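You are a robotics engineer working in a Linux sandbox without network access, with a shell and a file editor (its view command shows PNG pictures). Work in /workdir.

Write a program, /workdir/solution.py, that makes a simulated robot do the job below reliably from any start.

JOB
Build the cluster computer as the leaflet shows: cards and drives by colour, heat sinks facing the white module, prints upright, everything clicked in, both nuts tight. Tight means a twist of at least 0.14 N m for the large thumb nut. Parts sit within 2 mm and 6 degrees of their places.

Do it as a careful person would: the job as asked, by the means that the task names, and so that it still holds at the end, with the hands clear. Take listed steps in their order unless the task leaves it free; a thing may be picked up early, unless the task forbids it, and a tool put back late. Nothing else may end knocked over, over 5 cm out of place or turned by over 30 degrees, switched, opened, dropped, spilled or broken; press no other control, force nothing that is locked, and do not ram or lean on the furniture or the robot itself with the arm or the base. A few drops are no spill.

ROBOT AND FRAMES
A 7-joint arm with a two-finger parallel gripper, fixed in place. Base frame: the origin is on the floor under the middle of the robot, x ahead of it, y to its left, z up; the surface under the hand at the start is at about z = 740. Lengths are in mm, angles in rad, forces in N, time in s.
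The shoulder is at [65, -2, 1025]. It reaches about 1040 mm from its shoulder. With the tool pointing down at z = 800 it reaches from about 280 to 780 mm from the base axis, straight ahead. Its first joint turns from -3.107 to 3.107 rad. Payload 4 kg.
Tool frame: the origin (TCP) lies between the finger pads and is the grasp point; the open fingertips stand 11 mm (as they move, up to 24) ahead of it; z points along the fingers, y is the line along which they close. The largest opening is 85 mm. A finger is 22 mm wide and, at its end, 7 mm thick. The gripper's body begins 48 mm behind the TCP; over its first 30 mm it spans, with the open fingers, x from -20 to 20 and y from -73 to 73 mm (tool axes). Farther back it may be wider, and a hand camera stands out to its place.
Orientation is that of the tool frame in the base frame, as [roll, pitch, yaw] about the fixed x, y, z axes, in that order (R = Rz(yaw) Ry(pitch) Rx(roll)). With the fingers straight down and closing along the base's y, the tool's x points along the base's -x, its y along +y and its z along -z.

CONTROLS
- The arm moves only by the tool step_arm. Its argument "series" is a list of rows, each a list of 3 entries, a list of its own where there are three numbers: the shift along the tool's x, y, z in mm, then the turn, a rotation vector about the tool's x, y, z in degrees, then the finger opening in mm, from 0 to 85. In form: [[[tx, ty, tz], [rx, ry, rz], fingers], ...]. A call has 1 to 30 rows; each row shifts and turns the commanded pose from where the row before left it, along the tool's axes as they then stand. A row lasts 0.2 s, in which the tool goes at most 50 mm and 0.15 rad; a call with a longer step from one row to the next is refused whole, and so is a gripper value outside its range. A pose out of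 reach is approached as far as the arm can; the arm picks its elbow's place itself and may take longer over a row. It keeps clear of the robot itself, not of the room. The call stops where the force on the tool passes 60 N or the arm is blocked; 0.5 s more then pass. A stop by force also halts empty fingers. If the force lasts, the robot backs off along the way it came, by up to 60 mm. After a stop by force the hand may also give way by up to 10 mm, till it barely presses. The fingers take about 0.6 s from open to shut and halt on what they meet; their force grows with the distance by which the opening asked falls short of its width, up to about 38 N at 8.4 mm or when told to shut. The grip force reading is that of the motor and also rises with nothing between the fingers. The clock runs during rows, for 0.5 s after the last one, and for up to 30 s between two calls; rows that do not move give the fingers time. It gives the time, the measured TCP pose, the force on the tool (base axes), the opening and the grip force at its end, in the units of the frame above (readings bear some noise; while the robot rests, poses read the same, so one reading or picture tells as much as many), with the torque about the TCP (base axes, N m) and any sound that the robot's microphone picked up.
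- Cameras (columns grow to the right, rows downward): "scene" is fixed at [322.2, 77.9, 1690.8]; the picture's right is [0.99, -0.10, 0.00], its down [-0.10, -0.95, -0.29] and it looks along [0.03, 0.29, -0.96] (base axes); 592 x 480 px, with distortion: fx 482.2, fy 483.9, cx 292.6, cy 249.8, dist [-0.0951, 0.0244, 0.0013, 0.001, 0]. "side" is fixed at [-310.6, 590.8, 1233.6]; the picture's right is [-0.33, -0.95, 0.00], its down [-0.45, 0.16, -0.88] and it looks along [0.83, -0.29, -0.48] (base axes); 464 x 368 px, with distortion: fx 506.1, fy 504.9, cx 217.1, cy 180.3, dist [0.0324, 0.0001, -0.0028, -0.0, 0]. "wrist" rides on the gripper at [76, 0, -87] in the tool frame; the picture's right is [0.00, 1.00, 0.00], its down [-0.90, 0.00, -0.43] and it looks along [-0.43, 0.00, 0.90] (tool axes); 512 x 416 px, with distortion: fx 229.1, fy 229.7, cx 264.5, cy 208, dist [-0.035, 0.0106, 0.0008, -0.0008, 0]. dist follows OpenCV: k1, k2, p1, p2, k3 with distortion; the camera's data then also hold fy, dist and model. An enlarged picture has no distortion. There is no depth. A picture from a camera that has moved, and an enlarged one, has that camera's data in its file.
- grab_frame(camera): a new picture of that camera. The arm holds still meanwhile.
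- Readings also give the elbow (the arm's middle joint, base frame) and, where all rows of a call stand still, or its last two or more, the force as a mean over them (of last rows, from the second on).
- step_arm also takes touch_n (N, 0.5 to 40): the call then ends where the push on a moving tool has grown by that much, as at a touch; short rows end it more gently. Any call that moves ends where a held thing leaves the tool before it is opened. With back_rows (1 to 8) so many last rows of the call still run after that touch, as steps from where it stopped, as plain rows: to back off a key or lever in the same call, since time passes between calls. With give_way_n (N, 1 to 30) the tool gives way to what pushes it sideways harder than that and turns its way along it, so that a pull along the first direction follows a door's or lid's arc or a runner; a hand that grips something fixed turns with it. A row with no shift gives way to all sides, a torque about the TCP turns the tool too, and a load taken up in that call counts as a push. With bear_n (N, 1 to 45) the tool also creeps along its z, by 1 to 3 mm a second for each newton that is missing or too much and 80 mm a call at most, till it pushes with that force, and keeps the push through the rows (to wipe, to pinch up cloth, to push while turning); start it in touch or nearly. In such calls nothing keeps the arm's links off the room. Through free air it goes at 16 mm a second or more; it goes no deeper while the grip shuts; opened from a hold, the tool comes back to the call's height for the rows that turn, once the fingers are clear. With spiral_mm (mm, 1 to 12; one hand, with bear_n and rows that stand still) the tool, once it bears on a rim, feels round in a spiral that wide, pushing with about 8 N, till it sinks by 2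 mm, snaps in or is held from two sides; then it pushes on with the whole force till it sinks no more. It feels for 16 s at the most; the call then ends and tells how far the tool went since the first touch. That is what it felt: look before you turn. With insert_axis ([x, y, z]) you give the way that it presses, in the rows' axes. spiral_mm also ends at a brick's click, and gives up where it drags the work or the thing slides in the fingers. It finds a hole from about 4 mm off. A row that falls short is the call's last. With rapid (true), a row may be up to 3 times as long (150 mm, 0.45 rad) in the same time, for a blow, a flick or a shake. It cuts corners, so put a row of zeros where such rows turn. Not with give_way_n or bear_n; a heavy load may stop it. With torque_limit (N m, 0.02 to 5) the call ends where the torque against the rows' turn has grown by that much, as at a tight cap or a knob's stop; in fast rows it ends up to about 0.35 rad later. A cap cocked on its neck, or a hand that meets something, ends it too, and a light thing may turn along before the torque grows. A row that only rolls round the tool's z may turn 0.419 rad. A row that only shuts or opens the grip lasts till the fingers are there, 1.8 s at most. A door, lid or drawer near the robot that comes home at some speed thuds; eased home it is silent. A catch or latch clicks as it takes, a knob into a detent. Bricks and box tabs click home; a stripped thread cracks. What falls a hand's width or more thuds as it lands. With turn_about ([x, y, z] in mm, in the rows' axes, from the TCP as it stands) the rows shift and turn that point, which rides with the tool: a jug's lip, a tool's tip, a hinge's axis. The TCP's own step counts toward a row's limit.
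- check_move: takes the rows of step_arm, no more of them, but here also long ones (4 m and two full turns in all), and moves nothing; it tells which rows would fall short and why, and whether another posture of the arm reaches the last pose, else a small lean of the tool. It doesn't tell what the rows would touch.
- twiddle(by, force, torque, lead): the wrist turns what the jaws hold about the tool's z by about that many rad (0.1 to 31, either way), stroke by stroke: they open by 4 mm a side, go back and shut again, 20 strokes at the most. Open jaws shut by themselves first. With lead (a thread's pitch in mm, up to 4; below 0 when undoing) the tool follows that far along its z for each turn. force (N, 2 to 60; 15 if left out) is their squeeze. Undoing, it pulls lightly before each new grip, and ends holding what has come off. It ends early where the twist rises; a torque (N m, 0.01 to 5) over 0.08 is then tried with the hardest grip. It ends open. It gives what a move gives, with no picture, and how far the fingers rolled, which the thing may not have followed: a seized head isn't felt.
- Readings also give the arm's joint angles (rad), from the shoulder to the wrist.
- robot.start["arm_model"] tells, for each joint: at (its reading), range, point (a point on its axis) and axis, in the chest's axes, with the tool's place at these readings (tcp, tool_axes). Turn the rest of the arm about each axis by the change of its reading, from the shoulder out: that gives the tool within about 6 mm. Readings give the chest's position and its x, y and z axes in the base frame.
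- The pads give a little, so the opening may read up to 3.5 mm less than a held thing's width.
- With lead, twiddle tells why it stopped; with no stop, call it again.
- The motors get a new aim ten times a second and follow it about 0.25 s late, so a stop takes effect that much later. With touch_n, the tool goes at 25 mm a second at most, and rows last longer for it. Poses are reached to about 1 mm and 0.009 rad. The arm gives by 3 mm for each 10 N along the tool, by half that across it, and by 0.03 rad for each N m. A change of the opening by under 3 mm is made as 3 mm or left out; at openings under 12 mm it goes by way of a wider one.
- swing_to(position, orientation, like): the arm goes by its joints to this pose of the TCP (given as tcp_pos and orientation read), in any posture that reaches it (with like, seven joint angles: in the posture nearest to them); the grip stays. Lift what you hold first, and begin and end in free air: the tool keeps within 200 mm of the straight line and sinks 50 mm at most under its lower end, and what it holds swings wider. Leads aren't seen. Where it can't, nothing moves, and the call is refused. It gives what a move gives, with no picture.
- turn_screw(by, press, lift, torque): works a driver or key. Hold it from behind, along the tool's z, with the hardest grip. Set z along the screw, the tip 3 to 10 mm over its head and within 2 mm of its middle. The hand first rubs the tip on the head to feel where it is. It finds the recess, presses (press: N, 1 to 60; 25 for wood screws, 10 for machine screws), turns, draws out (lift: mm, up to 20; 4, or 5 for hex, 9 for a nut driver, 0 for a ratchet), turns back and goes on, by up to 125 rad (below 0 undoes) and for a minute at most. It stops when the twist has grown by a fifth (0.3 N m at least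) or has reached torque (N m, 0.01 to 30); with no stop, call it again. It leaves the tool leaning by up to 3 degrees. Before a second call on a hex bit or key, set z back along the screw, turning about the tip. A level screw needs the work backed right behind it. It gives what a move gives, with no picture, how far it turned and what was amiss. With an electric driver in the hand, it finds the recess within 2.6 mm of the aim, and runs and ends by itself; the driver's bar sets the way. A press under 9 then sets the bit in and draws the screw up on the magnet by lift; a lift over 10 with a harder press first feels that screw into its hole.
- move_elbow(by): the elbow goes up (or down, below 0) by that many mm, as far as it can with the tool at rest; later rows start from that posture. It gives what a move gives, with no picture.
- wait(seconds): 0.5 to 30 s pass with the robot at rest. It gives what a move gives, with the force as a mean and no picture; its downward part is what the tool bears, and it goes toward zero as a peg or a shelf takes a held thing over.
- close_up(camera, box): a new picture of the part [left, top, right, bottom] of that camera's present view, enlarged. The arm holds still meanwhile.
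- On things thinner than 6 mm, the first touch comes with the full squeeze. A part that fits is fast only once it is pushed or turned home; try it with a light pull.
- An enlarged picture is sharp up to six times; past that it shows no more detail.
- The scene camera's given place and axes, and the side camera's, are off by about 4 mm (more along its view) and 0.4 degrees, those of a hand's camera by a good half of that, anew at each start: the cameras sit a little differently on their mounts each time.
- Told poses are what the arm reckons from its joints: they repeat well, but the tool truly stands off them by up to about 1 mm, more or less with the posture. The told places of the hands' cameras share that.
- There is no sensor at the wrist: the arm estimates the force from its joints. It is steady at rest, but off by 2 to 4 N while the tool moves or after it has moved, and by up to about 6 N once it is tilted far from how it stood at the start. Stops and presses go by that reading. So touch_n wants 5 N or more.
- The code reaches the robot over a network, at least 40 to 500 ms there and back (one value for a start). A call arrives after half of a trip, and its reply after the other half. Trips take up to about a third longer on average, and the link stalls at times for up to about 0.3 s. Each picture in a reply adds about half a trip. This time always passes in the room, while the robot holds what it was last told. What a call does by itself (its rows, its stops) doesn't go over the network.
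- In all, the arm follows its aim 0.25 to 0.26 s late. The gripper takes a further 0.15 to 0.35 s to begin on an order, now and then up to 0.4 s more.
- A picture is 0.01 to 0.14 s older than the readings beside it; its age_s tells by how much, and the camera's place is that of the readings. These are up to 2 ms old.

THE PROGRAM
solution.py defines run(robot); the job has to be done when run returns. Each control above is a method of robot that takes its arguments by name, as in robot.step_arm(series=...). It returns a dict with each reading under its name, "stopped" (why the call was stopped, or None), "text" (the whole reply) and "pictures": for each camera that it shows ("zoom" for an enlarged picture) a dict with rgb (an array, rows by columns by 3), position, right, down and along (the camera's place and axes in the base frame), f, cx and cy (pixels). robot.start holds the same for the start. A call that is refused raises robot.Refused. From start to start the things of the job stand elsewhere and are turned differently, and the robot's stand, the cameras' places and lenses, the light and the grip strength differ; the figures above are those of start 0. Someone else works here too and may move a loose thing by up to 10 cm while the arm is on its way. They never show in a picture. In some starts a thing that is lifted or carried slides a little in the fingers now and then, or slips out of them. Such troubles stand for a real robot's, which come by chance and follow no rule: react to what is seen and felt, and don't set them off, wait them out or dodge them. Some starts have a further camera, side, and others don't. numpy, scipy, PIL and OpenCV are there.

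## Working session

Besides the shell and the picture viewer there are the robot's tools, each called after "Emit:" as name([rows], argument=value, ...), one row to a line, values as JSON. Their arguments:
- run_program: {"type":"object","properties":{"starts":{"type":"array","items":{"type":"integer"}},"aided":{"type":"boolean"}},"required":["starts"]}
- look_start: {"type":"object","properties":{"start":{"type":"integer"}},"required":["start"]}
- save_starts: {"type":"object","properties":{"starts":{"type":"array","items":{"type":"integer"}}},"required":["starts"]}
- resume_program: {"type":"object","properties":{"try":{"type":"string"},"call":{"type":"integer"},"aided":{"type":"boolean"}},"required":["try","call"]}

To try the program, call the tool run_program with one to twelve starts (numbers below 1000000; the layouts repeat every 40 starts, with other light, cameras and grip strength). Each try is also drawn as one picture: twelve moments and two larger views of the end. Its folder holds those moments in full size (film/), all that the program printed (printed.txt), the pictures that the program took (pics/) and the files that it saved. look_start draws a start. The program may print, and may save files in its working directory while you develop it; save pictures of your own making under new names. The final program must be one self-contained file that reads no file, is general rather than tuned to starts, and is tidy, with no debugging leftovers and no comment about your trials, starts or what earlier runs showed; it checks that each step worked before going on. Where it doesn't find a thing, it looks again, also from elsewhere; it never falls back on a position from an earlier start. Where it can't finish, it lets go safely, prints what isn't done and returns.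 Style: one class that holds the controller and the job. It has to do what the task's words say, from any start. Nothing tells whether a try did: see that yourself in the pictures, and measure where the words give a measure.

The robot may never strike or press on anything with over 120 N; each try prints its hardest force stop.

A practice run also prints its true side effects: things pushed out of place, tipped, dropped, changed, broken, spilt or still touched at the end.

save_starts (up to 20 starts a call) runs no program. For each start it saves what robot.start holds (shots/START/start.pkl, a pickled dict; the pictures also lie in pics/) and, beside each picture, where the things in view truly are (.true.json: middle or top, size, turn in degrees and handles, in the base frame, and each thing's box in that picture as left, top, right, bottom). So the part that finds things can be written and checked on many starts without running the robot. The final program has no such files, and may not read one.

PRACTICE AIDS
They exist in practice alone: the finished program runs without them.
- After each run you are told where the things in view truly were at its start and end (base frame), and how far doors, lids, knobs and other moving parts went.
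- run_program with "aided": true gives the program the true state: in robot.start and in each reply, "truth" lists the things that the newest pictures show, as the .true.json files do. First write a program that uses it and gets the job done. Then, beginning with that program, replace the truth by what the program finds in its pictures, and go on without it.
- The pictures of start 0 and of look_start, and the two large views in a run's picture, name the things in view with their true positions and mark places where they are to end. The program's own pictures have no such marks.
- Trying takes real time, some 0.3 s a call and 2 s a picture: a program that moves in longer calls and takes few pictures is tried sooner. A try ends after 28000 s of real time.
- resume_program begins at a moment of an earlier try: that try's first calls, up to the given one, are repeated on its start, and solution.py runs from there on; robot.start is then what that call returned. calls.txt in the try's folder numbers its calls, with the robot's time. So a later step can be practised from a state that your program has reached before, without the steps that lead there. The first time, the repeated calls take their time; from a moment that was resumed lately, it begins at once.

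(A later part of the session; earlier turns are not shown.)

```bash
cd /workdir/runs; f(){ awk "/#$2 /,/#$3 /" $1/log.txt | sed -E 's/; the commanded pose is now the measured one//; s/ +/ /g' | cut -c1-175; }; echo 249; f 024_start249 67 88; echo 258; f 024_start258 62 92
```

```text
249
 #67 move [385.9 465.5 895.2 -44. 0.1] miss [-0.38 -0.17 0.47 0.09 0.1 -0.23] F [0.4, -1.9, -0.6] gap 34.0 t=122.4 
 feel pic68 sup 0.76 wide 0.79 n 47 in hand [ 0.19 -0.25 -0.14 0.02 -0.72 -0.02] 
 fit[sight] pic68 step [ 0.11 0.24 -0.19 0.03 -0.03 -0.03] sup 0.67 n 426 at [337.9 512.3 739.7 -44. 0. ]
 sight miss [ 0.33 -0.29 102.05 0.05 -0.94 0.21]
 #69 move [386.4 465.7 869.7 -44. 0.7] miss [ 0.16 -0.1 0.28 -0.14 -0.23 0.27] F [-0.9, -0.6, 0.9] gap 34.0 t=123.5 
 #70 move [386.5 465.7 801.7 -44.3 0.9] miss [-0.4 0.12 0.23 0. -0. -0. ] {'touch_n': 8.0} F [-1.0, -0.4, -1.9] gap 34.0 t=126.8 
 feel pic71 sup 0.74 wide 0.78 n 37 in hand [-0.04 -0.23 -0.22 0.03 -0.03 -0.02] 
 fit[sight] pic71 step [ 0.36 -0.34 -0.05 0. -0. -0.04] sup 0.73 n 120 at [337.8 511.7 739.9 -44.1 0. ]
 sight miss [-0.86 0.15 8.56 -0.05 0.86 -0.25]
 #72 move [386.1 465.3 801.9 -44. 0. ] miss [-0.08 -0.55 -0.39 -0.23 -0.15 -0.27] {'touch_n': 8.0} F [-2.0, -0.2, -2.5] gap 34.0 t=127.8 
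 feel pic73 sup 0.74 wide 0.75 n 36 in hand [ 0.04 -0.22 -0.2 0.04 -0.22 -0.03] 
 fit[sight] pic73 step [ 0.31 -0.08 -0.02 0. 0. -0.01] sup 0.74 n 120 at [338. 511.7 739.9 -44.1 0. ]
 sight miss [ 0.1 0.35 9.12 -0.2 -0.04 0.24]
 #74 says stopped in row 3: touch
 #74 move [386.7 465.5 784. -43.8 0.2] miss [ -0.74 -0.87 -14.24 -0.05 0.01 -0.01] {'touch_n': 8.0} F [-3.3, -0.9, 1.2] gap 34.0 t=129.3 STOP
 feel pic75 sup 0.75 wide 0.78 n 36 in hand [ 0.06 -0.25 -0.16 0.03 -0.16 -0.02] 
 fit[sight] pic75 step [-0.02 -0.17 -0.02 0. -0.01 -0.03] sup 0.77 n 121 at [337.8 511.8 739.9 -44.1 0. ]
 sight miss [-0.52 1.12 5.41 -0.22 0.05 0.28]
 #76 says the tool went since the first touch: [-1.5, -2.1, -1.7] | stopped in row 5: it sank and bears again, or is held from two sides
 #76 move [386.6 466.5 798.3 -43.8 0.3] miss [ 0.26 2.46 2.1 1.71 -0.54 -0.45] {'bear_n': 20, 'spiral_mm': 3.0} F [-0.8, -0.1, 0.1] gap 34.0 t=137.3 STOP
 feel pic77 sup 0.73 wide 0.77 n 35 in hand [-0.24 -0.24 -0.22 0.03 0.25 -0.01] 
 fit[sight] pic77 step [ 0.17 -0.3 -0.04 0.01 -0. -0.01] sup 0.74 n 113 at [337.8 511.5 739.9 -44.1 0. ]
 sight miss [-0.41 -0.12 3.06 1.5 0.9 0.72]
!!! #77 white module: it would not go into its seat
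== saved c77 at call 77 t=137.3 real 236 cpu 35 joints [1.056, 0.848, 0.182, 1.414, -0.19, 0.869, -1.571]
 #78 move [385. 464. 811.9 -43.3 1.7] miss [-0.13 0.36 -0.32 -0.02 -0.11 -0.01] F [-1.6, -1.6, -0.6] gap 34.0 t=138.4 
 #79 move [385.9 465.4 895.2 -44.1 0.2] miss [-0. 0.3 -1.02 0.47 0.04 0.06] F [0.4, -2.2, -0.6] gap 34.0 t=139.8 
 feel pic80 sup 0.76 wide 0.79 n 47 in hand [ 0.16 -0.24 -0.13 0.02 -0.72 -0.01] 
 fit[sight] pic80 step [-0.48 0.15 -0.29 0.03 -0.03 -0.17] sup 0.66 n 426 at [337.7 512.2 739.6 -44.2 0. ]
 sight miss [ 0.61 0.09 103.49 0.49 -1.02 0.1 ]
 #81 move [386. 465.5 871.1 -44.2 0.7] miss [-0.11 -0.34 0.3 -0.26 -0.22 -0.11] F [-2.1, -0.9, 0.9] gap 34.0 t=140.8 
 #82 move [386.2 465.6 801.6 -44.1 0.9] miss [ 0.44 0.39 -0.1 -0. 0.11 0. ] {'touch_n': 8.0} F [-0.2, -0.6, 1.0] gap 34.0 t=144.2 
 feel pic83 sup 0.75 wide 0.77 n 38 in hand [ 0. -0.22 -0.21 0.04 -0.18 -0.03] 
 fit[sight] pic83 step [ 0.14 -0.21 0. 0.01 0.01 -0. ] sup 0.73 n 120 at [337.7 511.7 740. -44.2 0. ]
 sight miss [ 0. 0.03 8.62 -0.21 0.62 0. ]
 #84 says stopped in row 4: touch
 #84 move [386.3 465. 783.5 -44.1 0.8] miss [ -0.46 -0.49 -14.59 -0.04 0.01 -0.01] {'touch_n': 8.0} F [-2.3, -2.4, 0.4] gap 34.0 t=145.8 STOP
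 feel pic85 sup 0.75 wide 0.77 n 34 in hand [-0.01 -0.24 -0.18 0.03 -0.02 -0.02] 
 fit[sight] pic85 step [ 0.06 -0.26 0.03 0. 0.01 -0.04] sup 0.74 n 111 at [337.6 511.6 740. -44.2 0. ]
 sight miss [-0.43 0.67 4.94 -0.2 0.79 0.06]
 #86 says the tool went since the first touch: [-0.5, 0.1, -5.3] | heard: snap | stopped in row 5: it sank and bears again, or is held from two sides
 #86 move [386.4 465.6 797.9 -44.1 0.8] miss [-0.26 0.37 5.13 0.08 0.64 0.11] {'bear_n': 20, 'spiral_mm': 3.0} F [-0.9, -1.0, 1.5] gap 34.0 t=155.4 STOP
 feel pic87 sup 0.72 wide 0.75 n 34 in hand [-0.17 -0.24 -0.21 0.03 0.27 -0.03] 
 fit[sight] pic87 step [-0.06 -0.15 -0.03 0. -0. -0.03] sup 0.78 n 108 at [337.6 511.7 739.9 -44.2 0. ]
 sight miss [-0.55 0.37 -0.44 -0.12 0.47 -0.03]
 #88 move [385.8 465.7 792.5 -44.2 0.2] miss [ 0.23 0.15 -0.19 -0.12 0.03 0.03] F [-0.6, -2.5, 0.9] gap 40.1 t=156.9 
258
 #62 move [429.7 339.1 775.8 27.7 0.1] miss [-0.21 0.06 -0.36 0.03 -0.05 0.41] F [-0.5, 0.9, 3.3] gap 34.1 t=111.8 
 #63 move [429.5 339. 791.1 27.3 0.1] miss [ 0.54 -0.17 -0.2 -0. -0. 0. ] F [-1.0, -0.2, -1.1] gap 34.1 t=112.8 
 #64 move [354.1 416.1 895. 134.4 0.1] miss [ 0.22 -1.15 0.48 0.09 -0.1 -0.03] F [1.6, 0.6, 0.6] gap 34.1 t=117.1 
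 feel pic65 sup 0.77 wide 0.78 n 47 in hand [-0.94 -0.14 -0.2 0. 0.29 0.02] 
 fit[sight] pic65 step [ 0.19 0.58 -0.04 -0.01 0.01 0.12] sup 0.67 n 356 at [307.2 464.7 740. -45.5 0. ]
 sight miss [ 0.22 -1.55 101.57 -0.11 -0.36 -0.1 ]
 #66 move [354.7 416.2 869.5 134.5 0.3] miss [ 0.32 0.56 -0.54 -0.1 0.1 -0.44] F [-0.3, 0.5, 2.0] gap 34.1 t=118.3 
 #67 move [354.7 416.1 801.9 134.9 0.4] miss [-0.12 -0.02 0.19 -0. 0.11 0.11] {'touch_n': 8.0} F [-0.2, 0.1, 2.5] gap 34.1 t=121.7 
 feel pic68 sup 0.78 wide 0.80 n 50 in hand [-0.94 -0.01 -0.14 0.01 0.33 0.01] 
 fit[sight] pic68 step [-0.22 0.11 -0.02 -0. -0. 0.03] sup 0.73 n 90 at [306.8 464.9 740. -45.5 0. ]
 sight miss [ 0.48 -0.07 8.75 0.09 0.12 0.37]
 #69 says stopped in row 3: touch
 #69 move [354.7 415.9 783.6 134.8 0.5] miss [ 0.66 1.17 -15.29 -0.01 0.07 0.01] {'touch_n': 8.0} F [-0.3, -0.9, 3.6] gap 34.1 t=123.5 STOP
 feel pic70 sup 0.81 wide 0.80 n 61 in hand [-1. 0. -0.09 0.02 0.2 -0.02] 
 fit[sight] pic70 step [-0.07 -0.01 -0. -0. -0. 0.02] sup 0.72 n 88 at [306.8 464.8 740. -45.5 0. ]
 sight miss [-0.2 0.91 6.16 0.14 0.28 0.33]
 #71 says the tool went since the first touch: [-1.2, -0.8, -2.4]
 #71 move [355. 416.9 799. 134.8 0.5] miss [ 0.39 -1.54 2.86 0.83 -0.35 1.84] {'bear_n': 20, 'spiral_mm': 3.0} F [-1.8, -7.6, 9.9] gap 34.1 t=141.1 
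 feel pic72 sup 0.80 wide 0.81 n 53 in hand [-0.96 0.01 -0.09 0.01 0.35 0.01] 
 fit[sight] pic72 step [-0.09 -0.84 -0. 0. -0. -0.02] sup 0.74 n 81 at [306.2 464.3 740. -45.5 0. ]
 sight miss [-0.11 -0.02 3.14 -0.69 -0.24 -1.48]
!!! #72 white module: it would not go into its seat
== saved c72 at call 72 t=141.1 real 234 cpu 33 joints [0.653, 0.836, -0.503, 1.581, 0.483, 0.864, 0.983]
 #73 move [354. 416.3 812. 133. 0.7] miss [ 2.86 2.91 3.45 -0.6 0.53 -0.43] F [0.5, -1.0, -0.2] gap 34.1 t=142.4 
 #74 move [354.1 416. 895.2 134.5 0.3] miss [-0.12 -0.06 -0.46 -0.21 -0.23 -0.08] F [-0.7, 1.6, 1.5] gap 34.1 t=143.8 
 feel pic75 sup 0.77 wide 0.78 n 47 in hand [-0.9 -0.15 -0.27 0.02 0.25 -0.01] 
 fit[sight] pic75 step [-0.09 -0.59 -0.15 -0. 0.02 -0.28] sup 0.68 n 359 at [306.3 464.4 739.9 -45.8 0. ]
 sight miss [ 0.64 0.83 102.37 0.26 -0.22 0.36]
 #76 move [353.5 415.6 870.3 134.2 0.3] miss [ 0.64 -0.81 -0.16 0.19 -0.16 -0.29] F [0.1, 0.3, 1.7] gap 34.1 t=145.1 
 #77 move [353.5 415.7 801.9 134.5 0.2] miss [ 0.05 -0.28 0.27 0. 0. 0. ] {'touch_n': 8.0} F [0.0, -0.9, 3.1] gap 34.1 t=148.5 
 feel pic78 sup 0.77 wide 0.80 n 48 in hand [-0.92 0.01 -0.15 0.01 0.39 -0. ] 
 fit[sight] pic78 step [ 0.16 -0.33 0.01 0. -0. -0. ] sup 0.74 n 91 at [306.3 464.1 740. -45.7 0. ]
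 sight miss [-0.05 -0.38 9.07 -0.19 -0.29 0.17]
 #79 says stopped in row 4: touch
 #79 move [353.4 415.5 784. 134.5 0.2] miss [ 0.17 1.05 -14.93 -0.11 0.02 0.01] {'touch_n': 8.0} F [-0.9, 1.3, 4.6] gap 34.1 t=150.2 STOP
 feel pic80 sup 0.81 wide 0.80 n 60 in hand [-0.96 -0.01 -0.11 0.02 0.24 -0.01] 
 fit[sight] pic80 step [-0.05 -0.5 -0. 0. -0. -0.01] sup 0.73 n 90 at [306. 464. 740. -45.7 0. ]
 sight miss [-0.14 0.83 6.04 -0.15 -0.13 0.16]
 #81 says the tool went since the first touch: [-1.5, -2.1, -1.9] | stopped in row 5: it sank and bears again, or is held from two sides
 #81 move [353.9 416.1 798.9 134.5 0.2] miss [-0.25 -2.26 2.28 -1.98 0.7 0.36] {'bear_n': 20, 'spiral_mm': 3.0} F [0.6, 0.2, 0.7] gap 34.1 t=158.2 STOP
 feel pic82 sup 0.80 wide 0.80 n 57 in hand [-0.97 -0.01 -0.08 0.01 0.28 -0.01] 
 fit[sight] pic82 step [ 0. -0.35 -0.01 0. -0. -0. ] sup 0.74 n 83 at [305.9 463.9 740. -45.7 0. ]
 sight miss [-0.1 -0.23 3.61 1.82 0.45 -0.25]
!!! #82 white module: it would not go into its seat
== saved c82 at call 82 t=158.2 real 263 cpu 34 joints [0.641, 0.808, -0.504, 1.644, 0.508, 0.787, 0.974]
 #83 move [352.2 413.8 812.4 134.1 1.9] miss [-0.04 -0.43 -0.74 -0.01 -0.05 0.01] F [-0.5, 0.7, -0.4] gap 34.1 t=159.3 
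 #84 move [353.5 415.4 895.2 134.3 0.3] miss [ 0.17 -0.01 -0.28 -0.22 0.29 0.13] F [-1.3, -0.7, 1.7] gap 34.1 t=160.8 
 feel pic85 sup 0.77 wide 0.78 n 47 in hand [-0.91 -0.14 -0.14 0.01 0.31 -0.01] 
 fit[sight] pic85 step [ 0.01 0.04 -0.08 -0. 0.02 -0.23] sup 0.68 n 362 at [306.3 464.2 739.9 -45.9 0. ]
 sight miss [ -0.17 0.06 102.59 0.18 0.23 0.07]
 #86 move [353.4 415.3 870.4 134.1 0.3] miss [-0.16 0.51 -0.12 -0.22 -0.33 -0.1 ] F [-0.7, -0.5, 2.6] gap 34.1 t=161.9 
 #87 move [353.2 415.4 801.8 134.2 0.2] miss [ 0.61 -0.64 -0.11 0.11 0.11 0.11] {'touch_n': 8.0} F [0.5, 0.5, 2.1] gap 34.1 t=165.3 
 feel pic88 sup 0.79 wide 0.80 n 59 in hand [-0.89 0.03 -0.18 0. 0.39 -0.01] 
 fit[sight] pic88 step [-0.08 -0.06 -0.01 0. -0. -0. ] sup 0.74 n 93 at [306. 464.1 740. -45.8 0. ]
 sight miss [-0.62 -0.7 9.04 0.09 -0.35 -0.04]
 #89 move [353.2 415.6 801.9 134.2 0.1] miss [-0.64 -0.65 -0.18 -0.01 0.08 0.09] {'touch_n': 8.0} F [0.1, 0.9, 2.0] gap 34.1 t=166.5 
 feel pic90 sup 0.79 wide 0.80 n 48 in hand [-0.94 -0.02 -0.07 0.01 0.32 -0. ] 
 fit[sight] pic90 step [ 0.04 -0.3 -0.01 0. -0. 0.01] sup 0.72 n 92 at [305.9 463.9 740. -45.8 0. ]
 sight miss [ 0.55 -0.64 9.31 0.12 -0.25 -0.09]
 #91 move [353.1 415.2 801.8 134.1 0.1] miss [0.48 0.58 0.5 0.02 0.04 0.04] {'touch_n': 8.0} F [0.6, 1.4, 2.3] gap 34.1 t=167.7 
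 feel pic92 sup 0.79 wide 0.79 n 59 in hand [-0.89 0.02 -0.19 0.01 0.41 -0.01] 
 fit[sight] pic92 step [ 0.21 0.18 0. 0. -0. 0. ] sup 0.74 n 92 at [306.3 464. 740. -45.8 0. ]
 sight miss [-0.26 0.35 8.14 0.11 -0.37 -0.05]
 #93 says stopped in row 3: touch
 #93 move [353.5 415.9 783.1 134.2 0.1] miss [ 0.1 0.94 -16.23 0.01 0.08 0.09] {'touch_n': 8.0} F [-0.1, 0.7, 3.8] gap 34.1 t=169.3 STOP
 feel pic94 sup 0.81 wide 0.81 n 61 in hand [-0.94 0.01 -0.12 0.01 0.18 -0.01] 
 fit[sight] pic94 step [ 0.28 0.12 0.02 0. 0. -0.01] sup 0.74 n 91 at [306.4 463.9 740. -45.8 0. ]
 sight miss [-0.2 1.26 6.5 0.12 -0.12 -0.07]
 #95 says the tool went since the first touch: [-1.7, -1.6, -5.0] | heard: snap | stopped in row 5: it sank and bears again, or is held from two sides
 #95 move [354.5 416.2 799.4 134.1 0.1] miss [ 0.33 -2.41 5.83 1.4 0.75 0.5 ] {'bear_n': 20, 'spiral_mm': 3.0} F [-0.4, 0.2, 1.6] gap 34.1 t=185.6 STOP
 feel pic96 sup 0.78 wide 0.80 n 45 in hand [-0.9 -0.02 -0.11 0.01 0.47 -0.01] 
 fit[sight] pic96 step [-0.33 -1.24 -0.02 0. -0. -0.01] sup 0.65 n 66 at [305.2 463.3 740. -45.8 0. ]
 sight miss [-0.05 -0.93 0.75 -1.32 0.32 -0.58]
 #97 move [352.5 414.4 793.6 133.6 1.5] miss [ 0.32 0.18 0.11 0.08 0.02 -0.01] F [-0.3, 0.7, 0.8] gap 40.0 t=187.4 
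 #98 move [353.2 415.5 838.5 133.6 1.6] miss [-0.39 0.46 -0.03 -0.11 0. 0. ] F [-0.1, 0.4, 0.0] gap 39.6 t=188.6 
 fit[height_in_seat] pic99 step [-0.07 -0.08 -0.39 0.23 -0.23 -0.1 ] sup 0.80 n 75 at [351.1 414.6 758.1 -46.5 1.1]
 height in seat 0.3 clicked True
== saved 2 at call 99 t=188.6 real 312 cpu 35 joints [0.616, 0.78, -0.557, 1.541, 0.443, 0.969, 1.031]
===== 2 orange module
 plan 34 [-0. -0. 35.06] cost 0.00 gap 44.0 [ 0.9 419.52 775.77 0. -0. -0.21] 0.0s
 #100 move [320.1 330.8 830.8 39.6 0.3] miss [-0.54 -0.12 -0.22 -0.11 -0.32 -0.12] F [0.0, 0.5, 2.4] gap 43.6 t=192.5 
 confirm pic101 step [ 0.25 0.43 -0.17 0. -0. -0.48] sup 0.82 match 0.86 n 76 at [ 320.1 330.6 740.5 -140.9 0.3]
 #102 move [320.1 330.4 805.6 39.1 0.3] miss [ 0.16 -0.06 -0.01 0.17 0.08 0.09] F [-1.1, 1.0, 1.6] gap 43.6 t=193.6 
 #103 move [320. 330.5 775.6 39. 0.5] miss [ 0.08 -0.66 0.1 -0. 0.11 0.06] {'touch_n': 8.0} F [0.1, -0.2, 1.8] gap 43.6 t=195.4 
 confirm pic104 step [ -0.08 -0.51 -0.14 0.02 0.01 -179.92] sup 0.82 match 0.85 n 80 at [319.8 331.1 740.4 39.2 0.3]
 #105 move [319.9 331.1 775.3 39. 0.6] miss [-0.23 -0.05 -0.34 0. -0.02 0.02] F [0.2, 0.0, 1.8] gap 34.1 t=197.7 
 #106 move [319.7 331. 790.7 39. 0.6] miss [-0.38 0.47 -0.01 -0. -0. -0. ] F [0.3, 0.7, 0.2] gap 34.1 t=198.7 
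 #107 move [259.2 511.5 894.9 134.2 0.3] miss [0.04 0.75 0.88 0.32 0.28 0. ] F [-0.7, -0.8, 1.4] gap 34.1 t=202.6 
 feel pic108 sup 0.77 wide 0.78 n 46 in hand [-0.02 -0.02 0.22 0.01 0.07 -0.02] 
 fit[sight] pic108 step [ 0.16 0.07 -0.03 0.01 -0.01 -0.73] sup 0.65 n 379 at [305.3 463. 740. -46.5 0. ]
 sight miss [ 0.58 0.34 101.9 -0.33 -0.06 0.64]
 #109 move [259.2 511.6 869.4 133.5 0.1] miss [ 0.8 -0.16 -0.39 -0.32 -0.06 -0.13] F [-0.5, -0.2, 2.0] gap 34.1 t=203.8 
 #110 move [259. 511.5 801.5 133.6 0.3] miss [-1.23 -0.2 0.61 -0. 0. 0. ] {'touch_n': 8.0} F [0.4, 0.0, 1.7] gap 34.1 t=207.2 
 feel pic111 sup 0.75 wide 0.76 n 35 in hand [ 0.15 -0.01 0.37 -0.01 -0.19 0.01] 
 fit[sight] pic111 step [-0.25 -0.09 0.03 -0.01 -0.01 -0.03] sup 0.75 n 146 at [305.2 463.4 740.1 -46.2 0. ]
 sight miss [ 1.66 -0.18 8.13 0.28 0.17 -0.21]
 #112 move [258.7 511.7 801.4 133.6 0.3] miss [ 0.25 0.12 -0.77 -0.04 0.03 -0.04] {'touch_n': 8.0} F [1.2, -0.3, 0.9] gap 34.1 t=208.4 
 feel pic113 sup 0.75 wide 0.76 n 36 in hand [ 0.02 -0. 0.27 -0. 0.08 0. ] 
 fit[sight] pic113 step [-0.17 -0.11 0.05 -0.01 -0.01 -0.08] sup 0.73 n 139 at [305.1 463.3 740.1 -46.3 0. ]
 sight miss [-0.16 0.04 9.22 0.29 -0.1 -0.16]
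 #114 says stopped in row 4: touch
 #114 move [258.5 511.8 783.8 133.6 0.3] miss [ 0.37 1.12 -14.52 -0.04 0.03 -0.05] {'touch_n': 8.0} F [0.0, 0.1, 2.7] gap 34.1 t=210.1 STOP
 feel pic115 sup 0.74 wide 0.77 n 32 in hand [-0. -0.01 0.19 0. 0.1 -0.01] 
 fit[sight] pic115 step [ 0.04 0.16 0.02 -0. -0.01 0. ] sup 0.76 n 140 at [305.4 463.4 740. -46.2 0. ]
 sight miss [-0.38 0.84 5.66 0.28 -0.1 -0.2 ]
 #116 says the tool went since the first touch: [-0.2, -0.2, -5.3] | heard: snap | stopped in row 5: it sank and bears again, or is held from two sides
 #116 move [259.2 512.6 798.3 133.6 0.3] miss [ 0.08 -0.61 5.35 0.31 0.01 0.08] {'bear_n': 20, 'spiral_mm': 3.0} F [0.2, 0.5, 2.2] gap 34.1 t=221.0 STOP
 feel pic117 sup 0.75 wide 0.77 n 34 in hand [ 0.06 -0.01 0.37 0. 0.05 -0. ] 
 fit[sight] pic117 step [-0.28 -0.03 -0.02 -0. 0. -0.02] sup 0.78 n 143 at [305.1 463.5 740. -46.3 0. ]
 sight miss [-0.28 0.15 0.51 -0.05 -0.1 -0.24]
 #118 move [258.6 512.3 792.9 133.5 0.1] miss [-0.15 0.02 -0.01 0.04 0.04 0.01] F [0.0, 0.0, 1.4] gap 39.6 t=223.1 
 #119 move [258.8 512.3 837.9 133.5 0.1] miss [ 0.37 0.7 0.2 -0.06 0. -0. ] F [0.5, -0.4, -0.5] gap 39.6 t=224.3 
 fit[height_in_seat] pic120 step [ 0.08 -0.22 -0.26 0.13 -0.15 0.15] sup 0.81 n 68 at [258.6 512. 757.9 -46.3 0.3]
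 height in seat 0.2 clicked True
== saved 3 at call 120 t=224.3 real 361 cpu 37 joints [0.909, 0.841, -0.536, 1.4, 0.463, 1.025, 0.792]
===== 3 guide
 plan 12 [18. 0. 48.2] cost 0.45 gap 22.0 [ 1.36 659.99 789.64 -0.01 -0.01 -2.05] 0.6s
< truncated lines 166-664 >
...[-0.07 0. 0.22 -0.03 -0.04 -0.04] F [0.4, 1.1, 2.8] gap 17.2 t=778.3 
 #431 move [520.9 358. 809.2 151.5 0.1] miss [-0.14 -0.26 -0.4 0. 0. -0. ] F [0.3, 0.7, 0.7] gap 17.2 t=779.5 
 #432 move [295.4 473. 927.3 133.5 0. ] miss [-0.44 0.07 -0.48 -0.09 0.16 -0.15] F [1.0, 0.9, 2.0] gap 17.2 t=782.2 
 feel pic433 sup 0.63 wide 0.63 n 26 in hand [ 1.49 -0.02 1.1 0.01 -0.13 -0.01] 
 fit[sight] pic433 step [ 0.04 0.46 -0.02 0.08 -0.04 0.04] sup 0.67 n 473 at [304.8 462.3 740. -46.5 0.1]
 sight miss [-0.77 -0.44 56.03 -0.18 -0.17 0.07]
 #434 move [295. 472.9 903.1 133.5 0.1] miss [-0.36 -0.42 0.11 -0.07 0.09 -0.1 ] F [0.1, 1.1, 1.2] gap 17.2 t=783.7 
 #435 move [295. 472.8 883. 133.6 0. ] miss [ 0.02 0.75 0.18 0.07 0. -0. ] {'touch_n': 8.0} F [0.4, 0.0, 2.3] gap 17.2 t=785.1 
 feel pic436 sup 0.70 wide 0.71 n 29 in hand [ 1.46 -0.04 1.11 0.01 -0.17 -0.01] 
 fit[sight] pic436 step [ 0.08 -0.51 -0. -0.04 -0.01 0.19] sup 0.67 n 171 at [305.4 463. 740. -46.3 0. ]
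 sight miss [ 0.07 0.03 10.73 0.06 -0.17 -0.05]
 #437 says stopped in row 4: touch
 #437 move [295.4 473.3 862.8 133.6 0. ] miss [ 1. 0.3 -14.99 0.06 -0.01 0.02] {'touch_n': 8.0} F [0.0, -0.4, 1.4] gap 17.2 t=787.0 STOP
 feel pic438 sup 0.72 wide 0.72 n 29 in hand [ 1.47 -0.07 1.13 0.02 -0.18 -0.01] 
 fit[sight] pic438 step [-0.02 0.02 0. -0.04 0. 0.2 ] sup 0.69 n 159 at [305.3 462.8 740. -46.2 0. ]
 sight miss [ 0.87 -0.34 5.87 0.1 -0.18 -0.16]
 #439 says the tool went since the first touch: [-3.4, -0.9, -1.4]
 #439 move [294.9 474. 877.9 133.6 0.1] miss [ 1.8 -2.62 1.83 -0.97 -0. 1.22] {'bear_n': 20, 'spiral_mm': 3.0} F [3.8, 1.8, 10.0] gap 17.2 t=804.9 
 feel pic440 sup 0.75 wide 0.75 n 29 in hand [ 1.53 -0.07 1.12 0.01 -0.27 0.01] 
 fit[sight] pic440 step [ 0.54 0.21 -0.01 -0.01 -0. 0.07] sup 0.65 n 157 at [304.7 463. 740. -46.3 0. ]
 sight miss [ 2.18 1.34 4.24 -0.87 -0.29 -1.36]
!!! #440 yellow drive: it would not go into its seat
== saved c440 at call 440 t=804.9 real 1428 cpu 79 joints [1.164, 0.661, 0.08, 1.487, -0.052, 0.979, 1.239]
 #441 move [291.6 473.4 894.2 132.4 0.9] miss [ 0.13 -5.32 7.1 0.96 0.21 -1.06] F [-0.2, 0.3, -1.1] gap 17.2 t=806.2 STOP
 #442 move [291.6 473.4 894.2 132.4 0.9] miss [ 0.13 0.74 -0.21 -0.02 -0.43 -0.04] F [-0.1, -0.5, 0.3] gap 17.2 t=807.0 
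 #443 move [294.9 473.4 927. 133.7 0.3] miss [ 0.2 -0.37 -0.54 -0.04 0.15 -0.08] F [-0.2, 1.3, 1.4] gap 17.2 t=808.3 
 feel pic444 sup 0.68 wide 0.69 n 28 in hand [ 1.38 -0.02 1.07 0. -0.29 -0. ] 
 fit[sight] pic444 step [ 0.04 0.38 -0.05 0.06 -0.02 -0.16] sup 0.62 n 413 at [304.6 462.6 740. -46.4 0.1]
 sight miss [ 0.7 0.23 55.69 -0.02 -0.17 0.26]
 #445 move [294.8 473.1 902.7 133.6 0.3] miss [-0.38 0.5 0.35 -0.1 0.16 -0.22] F [0.0, -0.3, 1.7] gap 17.2 t=810.0 
 #446 move [294.8 472.9 883. 133.8 0.1] miss [ 0.07 -0.35 0.37 0.13 -0. -0. ] {'touch_n': 8.0} F [-0.1, 1.8, 2.9] gap 17.2 t=811.4 
 feel pic447 sup 0.69 wide 0.69 n 30 in hand [ 1.53 -0.03 1.12 0.01 -0.2 -0.01] 
 fit[sight] pic447 step [ 0.22 -0.21 0.02 -0. -0. 0.04] sup 0.63 n 158 at [304.8 463.1 740. -46.3 0. ]
 sight miss [-0.54 0.72 10.38 0.1 -0.09 0.12]
 #448 move [294.8 473.6 883. 133.8 0.2] miss [-0.36 -0.65 -0.02 -0.14 -0.01 0.01] {'touch_n': 8.0} F [-0.4, 1.8, 2.9] gap 17.2 t=812.9 
 feel pic449 sup 0.67 wide 0.67 n 28 in hand [ 1.46 -0. 1.09 0. -0.12 -0.01] 
 fit[sight] pic449 step [ 0.1 -0.12 0.02 0. 0. -0.01] sup 0.62 n 156 at [304.8 463.1 740. -46.4 0. ]
 sight miss [-0.49 0.54 10.74 0.06 -0.02 0.14]
 #450 move [294.9 473.5 883.1 133.8 0.1] miss [ 0.48 0.66 -0.99 -0.1 -0.01 0.01] {'touch_n': 8.0} F [-0.6, 1.2, 1.2] gap 17.2 t=814.3 
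 feel pic451 sup 0.72 wide 0.70 n 31 in hand [ 1.47 -0.03 1.1 0.01 -0.19 -0.01] 
 fit[sight] pic451 step [-0.12 0.09 0.04 -0.01 0. 0.04] sup 0.62 n 154 at [304.8 462.9 740. -46.3 0. ]
 sight miss [ 0.55 -0.64 11.85 0.05 -0.07 0.1 ]
 #452 move [294.9 473.3 883.1 133.8 0.1] miss [-0.48 -0.39 0.72 0.04 0. 0.01] {'touch_n': 8.0} F [0.9, 1.0, 1.9] gap 17.2 t=815.6 
 feel pic453 sup 0.69 wide 0.68 n 29 in hand [ 1.42 -0. 1.07 -0. -0.15 -0. ] 
 fit[sight] pic453 step [-0.13 -0.05 0.06 -0. 0.01 -0. ] sup 0.62 n 163 at [304.9 462.9 740.1 -46.3 0. ]
 sight miss [-0.3 0.58 10.5 0.08 -0.04 0.13]
 #454 says stopped in row 4: touch
 #454 move [294.8 472.7 862.6 133.8 0.1] miss [ 1.18 1.39 -17.03 -0.16 0. 0.02] {'touch_n': 8.0} F [-0.1, 0.7, 1.6] gap 17.2 t=817.6 STOP
 feel pic455 sup 0.68 wide 0.71 n 28 in hand [ 1.47 -0.02 1.1 0.01 -0.15 -0.01] 
 fit[sight] pic455 step [-0.01 -0.14 0.07 -0.02 0.01 0.08] sup 0.67 n 162 at [305. 463. 740.1 -46.2 0. ]
 sight miss [ 0.6 -0.99 7.79 -0.09 -0.06 0.01]
 #456 says the tool went since the first touch: [-0.4, -0.7, -6.7] | heard: snap | stopped in row 5: it sank and bears again, or is held from two sides
 #456 move [295.2 474.5 879.9 133.8 0.1] miss [-0.44 -1.74 6.84 -0.11 -0.19 0.27] {'bear_n': 10, 'spiral_mm': 3.0} F [0.3, 1.4, 0.4] gap 16.8 t=832.6 STOP
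 feel pic457 sup 0.73 wide 0.73 n 29 in hand [ 1.51 0.01 1.06 -0. 0.16 0. ] 
 fit[sight] pic457 step [ 0.05 0.32 0.01 -0.01 -0. 0.03] sup 0.70 n 169 at [304.7 462.8 740. -46.3 0. ]
 sight miss [-0.48 0.44 0.94 -0.15 0.48 -0.21]
 feel pic458 sup 0.73 wide 0.73 n 29 in hand [ 1.49 0.01 1.06 -0. 0.18 -0. ] 
 fit[sight] pic458 step [ 0.03 0.14 -0. -0.01 -0. 0.04] sup 0.70 n 170 at [304.7 462.8 740. -46.2 0. ]
 sight miss [-0.44 0.42 0.96 -0.15 0.52 -0.25]
 #459 move [294.3 472.8 873. 133.5 0.4] miss [ 0.02 0.12 -1.04 -0.04 0.05 0.02] F [0.3, 0.5, 0.3] gap 22.8 t=835.1 
 #460 move [294.3 472.8 919.1 133.5 0.4] miss [ 0.14 -0.13 0.3 -0. -0. -0. ] F [0.8, 0.0, -0.5] gap 22.8 t=836.3 
 fit[height_in_seat] pic461 step [ 0.04 -0.17 -0.49 0.22 -0.03 -0.02] sup 0.79 n 60 at [295.8 471.7 829.5 133.5 0.5]
 height in seat 0.5 clicked True
== saved 17 at call 461 t=836.3 real 1530 cpu 82 joints [1.122, 0.62, 0.019, 1.41, -0.005, 1.11, 1.227]
===== 17 green drive
 plan 17 [ 0. 0. 44.13] cost 0.00 gap 27.0 [ 0.82 554.32 789.5 -0. 0. 1.81] 0.1s
 #462 move [438.6 404.9 844.5 150.8 0. ] miss [-0.58 0.88 -0.17 0.07 0.04 0.02] F [-1.1, 0.4, 2.0] gap 26.8 t=839.1 
 confirm pic463 step [-0.2 0.44 -0.06 -0. -0. -0.17] sup 0.78 match 0.41 n 62 at [438.5 404.3 745.3 150.6 0. ]
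 #464 move [438.5 404.4 819.4 150.6 0. ] miss [-0.5 -0.32 0.07 -0.05 0.04 -0.15] F [-0.5, 0.9, 1.6] gap 26.8 t=840.2 
 #465 move [438.5 404.4 789.4 150.8 0. ] miss [ 0.48 0.4 0.17 -0. 0. 0. ] {'touch_n': 8.0} F [-0.1, 0.5, 1.5] gap 26.8 t=842.2 
 confirm pic466 step [ 0.01 0.36 -0.03 -0. -0.01 -0.44] sup 0.78 match 0.63 n 62 at [438.4 404. 745.3 150.2 0. ]
 #467 move [438. 404.5 789.3 150.8 0.1] miss [ 0.25 0.03 -0.05 -0.02 0.02 -0.05] F [0.2, 0.8, 1.1] gap 16.8 t=843.7 
 #468 move [437.8 404.6 809.4 150.8 0.1] miss [-0.31 0.06 -0. -0.13 -0. 0. ] F [-0.3, 1.1, -1.3] gap 16.8 t=844.7 
 #469 move [313.4 453.8 928. 133.7 0. ] miss [ 0.65 -0.48 -0.92 -0.21 0.17 -0.15] F [0.2, 1.1, 0.3] gap 16.8 t=846.8 
 feel pic470 sup 0.68 wide 0.68 n 29 in hand [ 0.7 -0.02 0.34 -0. -0.17 0. ] 
 fit[sight] pic470 step [-0.3 0.13 -0.1 0.05 -0.05 -0.11] sup 0.65 n 469 at [304.8 462.5 739.9 -46.4 0.1]
 sight miss [ 0.63 0.22 56.14 -0.16 -0.3 0.32]
 #471 move [313.4 453.6 903.8 133.6 0.1] miss [ 0.61 0.55 0.17 -0.14 -0.17 0.14] F [0.3, 0.4, 1.2] gap 16.8 t=848.3 
 #472 move [313.3 453.6 883.7 133.5 0.3] miss [-0.39 -0.18 0.93 0.07 -0. -0. ] {'touch_n': 8.0} F [1.0, 1.3, 2.5] gap 16.8 t=849.7 
 feel pic473 sup 0.73 wide 0.73 n 31 in hand [ 0.74 -0.03 0.34 0.01 -0.16 -0. ] 
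 fit[sight] pic473 step [-0.15 -0.05 0.01 -0.01 -0.04 0.14] sup 0.68 n 163 at [304.9 462.6 740. -46.2 0. ]
 sight miss [-0.91 0.32 10.41 -0.05 0.2 -0.36]
 #474 move [313.3 453.8 883.8 133.5 0.3] miss [ 0.28 -0.08 0.13 -0.04 0.04 -0.02] {'touch_n': 8.0} F [1.2, 0.5, 1.7] gap 16.8 t=851.1 
 feel pic475 sup 0.73 wide 0.73 n 31 in hand [ 0.73 -0.04 0.34 0.01 -0.1 -0. ] 
 fit[sight] pic475 step [-0.24 0.13 0.02 -0.02 -0.03 0.12] sup 0.68 n 170 at [304.9 462.4 740. -46.1 0. ]
 sight miss [ 0.2 0.07 11.19 -0.03 0.24 -0.41]
 #476 says stopped in row 4: touch
 #476 move [313. 453.7 864. 133.5 0.3] miss [ 0.55 0.99 -14.98 0.01 0.02 -0.02] {'touch_n': 8.0} F [-0.1, -0.1, 2.2] gap 16.8 t=853.1 STOP
 feel pic477 sup 0.72 wide 0.72 n 30 in hand [ 0.78 -0.04 0.38 0.01 -0.19 -0. ] 
 fit[sight] pic477 step [ 0.08 0.01 -0. -0.02 -0.01 0.11] sup 0.69 n 152 at [304.8 462.6 740. -46.1 0. ]
 sight miss [ 0.58 -0.57 6.15 0.04 0.13 -0.45]
 #478 says the tool went since the first touch: [-0.6, 1.2, -4.1]
 #478 move [313.2 454.6 878.9 133.5 0.3] miss [ 0.49 0.51 4.22 0.18 0.02 -0.53] {'bear_n': 20, 'spiral_mm': 3.0} F [-2.9, -2.2, 8.4] gap 16.8 t=870.9 
 feel pic479 sup 0.74 wide 0.74 n 30 in hand [ 0.74 -0.02 0.35 -0. -0.19 0.01] 
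 fit[sight] pic479 step [ 0.12 -0.19 -0.03 -0.01 -0.01 0.05] sup 0.70 n 157 at [304.8 462.8 740. -46.1 0. ]
 sight miss [ 0.58 -0.72 1.78 0.19 0.08 0.05]
 #480 says heard: snap
 #480 move [313.5 455. 874.5 134. 0.3] miss [ 0.04 0.31 0.25 -0.09 -0.03 0.08] F [-0.4, 0.0, 1.7] gap 22.8 t=873.0 
 #481 move [313.8 455.3 919.3 133.9 0.3] miss [-0.4 0.37 3.4 0.06 0. 0.52] F [-0.3, -0.1, 0.1] gap 22.8 t=874.3 
 fit[height_in_seat] pic482 step [ 0.03 0.04 -0.42 -0.03 -0.07 0.04] sup 0.76 n 58 at [313.9 454.3 830.3 134. 0.1]
 height in seat 1.3 clicked True
== saved 18 at call 482 t=874.3 real 1628 cpu 85 joints [1.045, 0.616, -0.026, 1.431, 0.023, 1.098, 1.251]
===== 18 blue drive
 plan 17 [ 0. 0. 44.13] cost 0.00 gap 27.0 [ 0.71 572.61 790.47 0. -0. 1.93] 0.1s
 #483 move [494.6 373.2 845.5 151.4 0.1] miss [-0.93 -0.53 -0.41 0.08 -0.14 0.16] F [0.1, 0.4, 0.1] gap 26.8 t=877.3 
 confirm pic484 step [ 0.35 0.45 -0.08 0. -0. -0.43] sup 0.79 match 0.39 n 62 at [494.1 373. 746.3 150.9 0.1]
 #485 move [494. 373. 820.4 150.9 0.1] miss [-0.02 1.14 0.31 0.08 -0.14 -0.27] F [0.0, 0.8, 1.3] gap 26.8 t=878.4 
 #486 move [494.1 373. 790.4 151.2 0.1] miss [-0.18 -0.63 0.01 0. -0. -0. ] {'touch_n': 8.0} F [-0.4, 0.4, 2.6] gap 26.8 t=880.2 
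 confirm pic487 step [-0.12 -0.15 -0.05 -0. -0.01 -0.29] sup 0.79 match 0.62 n 62 at [494.2 373.1 746.2 150.7 0.1]
 #488 move [494. 372.6 790.5 151.2 0.1] miss [ 0.03 -0.17 -0.28 -0.12 -0.04 -0. ] F [-0.3, 0.6, 2.9] gap 17.2 t=881.7 
 #489 move [493.9 372.4 810.8 151.2 0.1] miss [ 0.66 -0.25 0.7 0.11 0.11 0. ] F [0.7, 1.3, -0.8] gap 17.2 t=882.8 
 #490 move [331.9 434.6 928.3 133.9 0.1] miss [ 0.12 0.83 -0.69 0.03 -0. -0.11] F [0.9, 0.0, 1.7] gap 17.2 t=885.1 
 feel pic491 sup 0.68 wide 0.70 n 30 in hand [-0.19 0.04 -0.24 -0.01 -0.24 0. ] 
 fit[sight] pic491 step [-0.02 0.46 -0.04 0.03 -0.05 -0.28] sup 0.66 n 355 at [304.6 462.5 740. -46.4 0.1]
 sight miss [ 0.08 -0.9 55.21 0. -0.09 0.28]
 #492 move [331.8 434.1 903.5 133.6 0.2] miss [ 0.19 0.67 -0.35 -0. 0.08 0.24] F [0.9, -0.6, 1.5] gap 16.8 t=886.5 
 #493 move [331.8 434.1 884.3 133.4 0.1] miss [ 0.38 -0.04 0.55 -0. 0. -0. ] {'touch_n': 8.0} F [0.7, 0.7, 2.4] gap 16.8 t=888.0 
 feel pic494 sup 0.66 wide 0.73 n 28 in hand [ 0. 0.01 -0.09 -0. -0.3 0. ] 
 fit[sight] pic494 step [-0.02 -0.35 -0.02 0.03 -0.03 -0.1 ] sup 0.69 n 166 at [304.9 462.9 740. -46.3 0. ]
 sight miss [ 0.06 0.7 10.84 -0.02 -0.17 -0.25]
 #495 move [332.1 434.6 884.2 133.4 0.1] miss [ 0.09 0.58 -0.39 -0.1 -0.01 0.03] {'touch_n': 8.0} F [0.8, 0.2, 1.5] gap 16.8 t=889.4 
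 feel pic496 sup 0.71 wide 0.73 n 31 in hand [ 0.03 -0.01 -0.08 0. -0.29 -0. ] 
 fit[sight] pic496 step [-0.02 -0.12 -0.01 0.03 -0.04 -0.06] sup 0.66 n 166 at [304.9 462.9 740. -46.3 0. ]
 sight miss [-0.04 -0.72 11.3 -0.05 -0.17 -0.25]
 #497 move [331.9 434.5 884.2 133.4 0.1] miss [ 0.16 -0.58 0.32 0.04 -0.04 0.02] {'touch_n': 8.0} F [0.5, 0.3, 1.9] gap 16.8 t=890.7 
 feel pic498 sup 0.70 wide 0.70 n 31 in hand [ 0.01 -0.06 -0.08 0.01 -0.28 0. ] 
 fit[sight] pic498 step [-0.02 -0.12 -0. 0.03 -0.03 -0.12] sup 0.68 n 164 at [304.9 462.9 740. -46.4 0. ]
 sight miss [ 0.12 0.56 11.1 -0.07 -0.17 -0.14]
 #499 says stopped in row 4: touch
 #499 move [331.4 434.2 864.3 133.4 0.1] miss [ 0.11 0.79 -14.68 0.05 -0.03 0.04] {'touch_n': 8.0} F [-0.3, 1.2, 2.0] gap 16.8 t=892.7 STOP
 feel pic500 sup 0.69 wide 0.72 n 28 in hand [-0.03 -0.05 -0.08 0.01 -0.28 -0. ] 
 fit[sight] pic500 step [-0.04 0.04 -0.03 0.02 -0.01 -0.12] sup 0.68 n 153 at [304.9 462.9 740. -46.5 0. ]
 sight miss [ 0.18 -0.22 5.92 -0.05 -0.18 -0.11]
 #501 says the tool went since the first touch: [0.1, 0.3, -4.5] | heard: snap | stopped in row 5: it sank and bears again, or is held from two sides
 #501 move [331.9 434.7 879.1 133.4 0.1] miss [ 0.4 0.24 4.82 -0.01 0.08 0.2 ] {'bear_n': 20, 'spiral_mm': 3.0} F [-0.5, -0.5, 1.7] gap 16.8 t=907.7 STOP
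 feel pic502 sup 0.71 wide 0.72 n 29 in hand [-0.1 0. -0.12 0. -0.27 -0.01] 
 fit[sight] pic502 step [ 0.1 0.05 0. 0.02 -0.01 -0.05] sup 0.68 n 146 at [304.8 462.9 740. -46.5 0. ]
 sight miss [ 0.79 -0.31 1. -0.01 -0.21 -0.3 ]
 #503 move [331.6 435.2 874.3 133.2 0. ] miss [-0.15 0.75 0.26 -0.04 0.04 0.02] F [-0.5, 0.4, 0.4] gap 22.8 t=909.4 
 #504 move [332.2 435.6 919. 133.2 0. ] miss [ 0.01 0.31 -0.2 0. -0. 0. ] F [-0.3, 0.1, -0.7] gap 22.8 t=910.7 
 fit[height_in_seat] pic505 step [-0.02 -0.06 -0.37 0.11 -0.25 -0. ] sup 0.77 n 58 at [331.4 435.5 829.6 133.2 0.5]
 height in seat 0.6 clicked True
 #506 move [332.3 435.9 987.9 133.2 0. ] miss [ 0.15 -0.76 -0.28 -0.09 0.03 -0.1 ] F [-0.1, -0.6, 0.0] gap 22.8 t=912.0 
!!! #506 The cluster computer is built.
 #507 move [289.9 499.1 932.8 -52.8 0. ] miss [-0.02 -0.74 0.03 -0.03 0.11 0.13] F [0.8, -0.2, 1.1] gap 22.8 t=917.8 
orbit 508
 #509 move [282.1 457.9 962.8 21.7 0. ] miss [-0.07 0.16 0.63 0.09 0.11 0.36] F [0.1, 1.0, 1.0] gap 22.8 t=921.1 
orbit 510
 #511 move [319.6 433.8 932.8 101.9 0. ] miss [ 0.22 -0.47 -0.57 0.32 -0. -0.33] F [-1.7, 0.2, 1.8] gap 22.8 t=924.5 
orbit 512
 #513 move [344.3 467.7 962.8 176.4 0. ] miss [-0.11 -0.85 0.33 -0.21 0. -0.21] F [-0.3, -0.5, 0.7] gap 22.8 t=927.8 
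orbit 514
 END backplane [-0.96 -0.26 1.12 0.16 0.3 -0.15] sup 0.62 n 13
 END white module [0. 0. 0. 0. 0. 0.] sup 0.00 n 0
 END orange module [0. 0. 0. 0. 0. 0.] sup 0.00 n 0
 END guide [-0.02 0.58 0.55 -0.35 0.25 0.15] sup 0.84 n 192
 END guide [ 0.41 1.09 -0.95 -0.41 -0.3 0.24] sup 0.78 n 83
 END fan [-0.39 -0.31 0.19 -0.49 0.5 0.09] sup 0.72 n 187
 END red card [-0.69 1.02 0.5 0.48 0.91 -0.32] sup 0.75 n 142
 END yellow card [-2.31 1.91 0.42 1.47 2. 0.23] sup 0.72 n 170
 END green card [-0.81 -0.56 -0.49 -0.7 0.91 0.44] sup 0.71 n 180
 END blue card [-0.31 -0.35 -0.17 -0.51 0.41 0.27] sup 0.70 n 154
 END pillar [0. 0. 0. 0. 0. 0.] sup 0.00 n 0
 END pillar [0. 0. 0. 0. 0. 0.] sup 0.00 n 0
 END plate [ 0.05 -0.13 0.09 0.24 -0.1 -0.13] sup 0.57 n 552
 END nut [-0.1 0.1 0.3 0.28 0.07 -0. ] sup 0.67 n 192
 END nut [0.13 0.16 4.73 0.53 0.52 0. ] sup 0.62 n 163
 END red drive [-0.52 0.58 1.44 0.11 1.59 -0.11] sup 0.56 n 153
 END yellow drive [-0.36 0.7 2.55 0.3 0.45 -0.51] sup 0.51 n 152
 END green drive [ 0.11 1.16 3.43 0.3 -0.2 0.35] sup 0.59 n 169
 END blue drive [ 0.52 0.81 1.66 0.03 -0.51 0.1 ] sup 0.63 n 170
```

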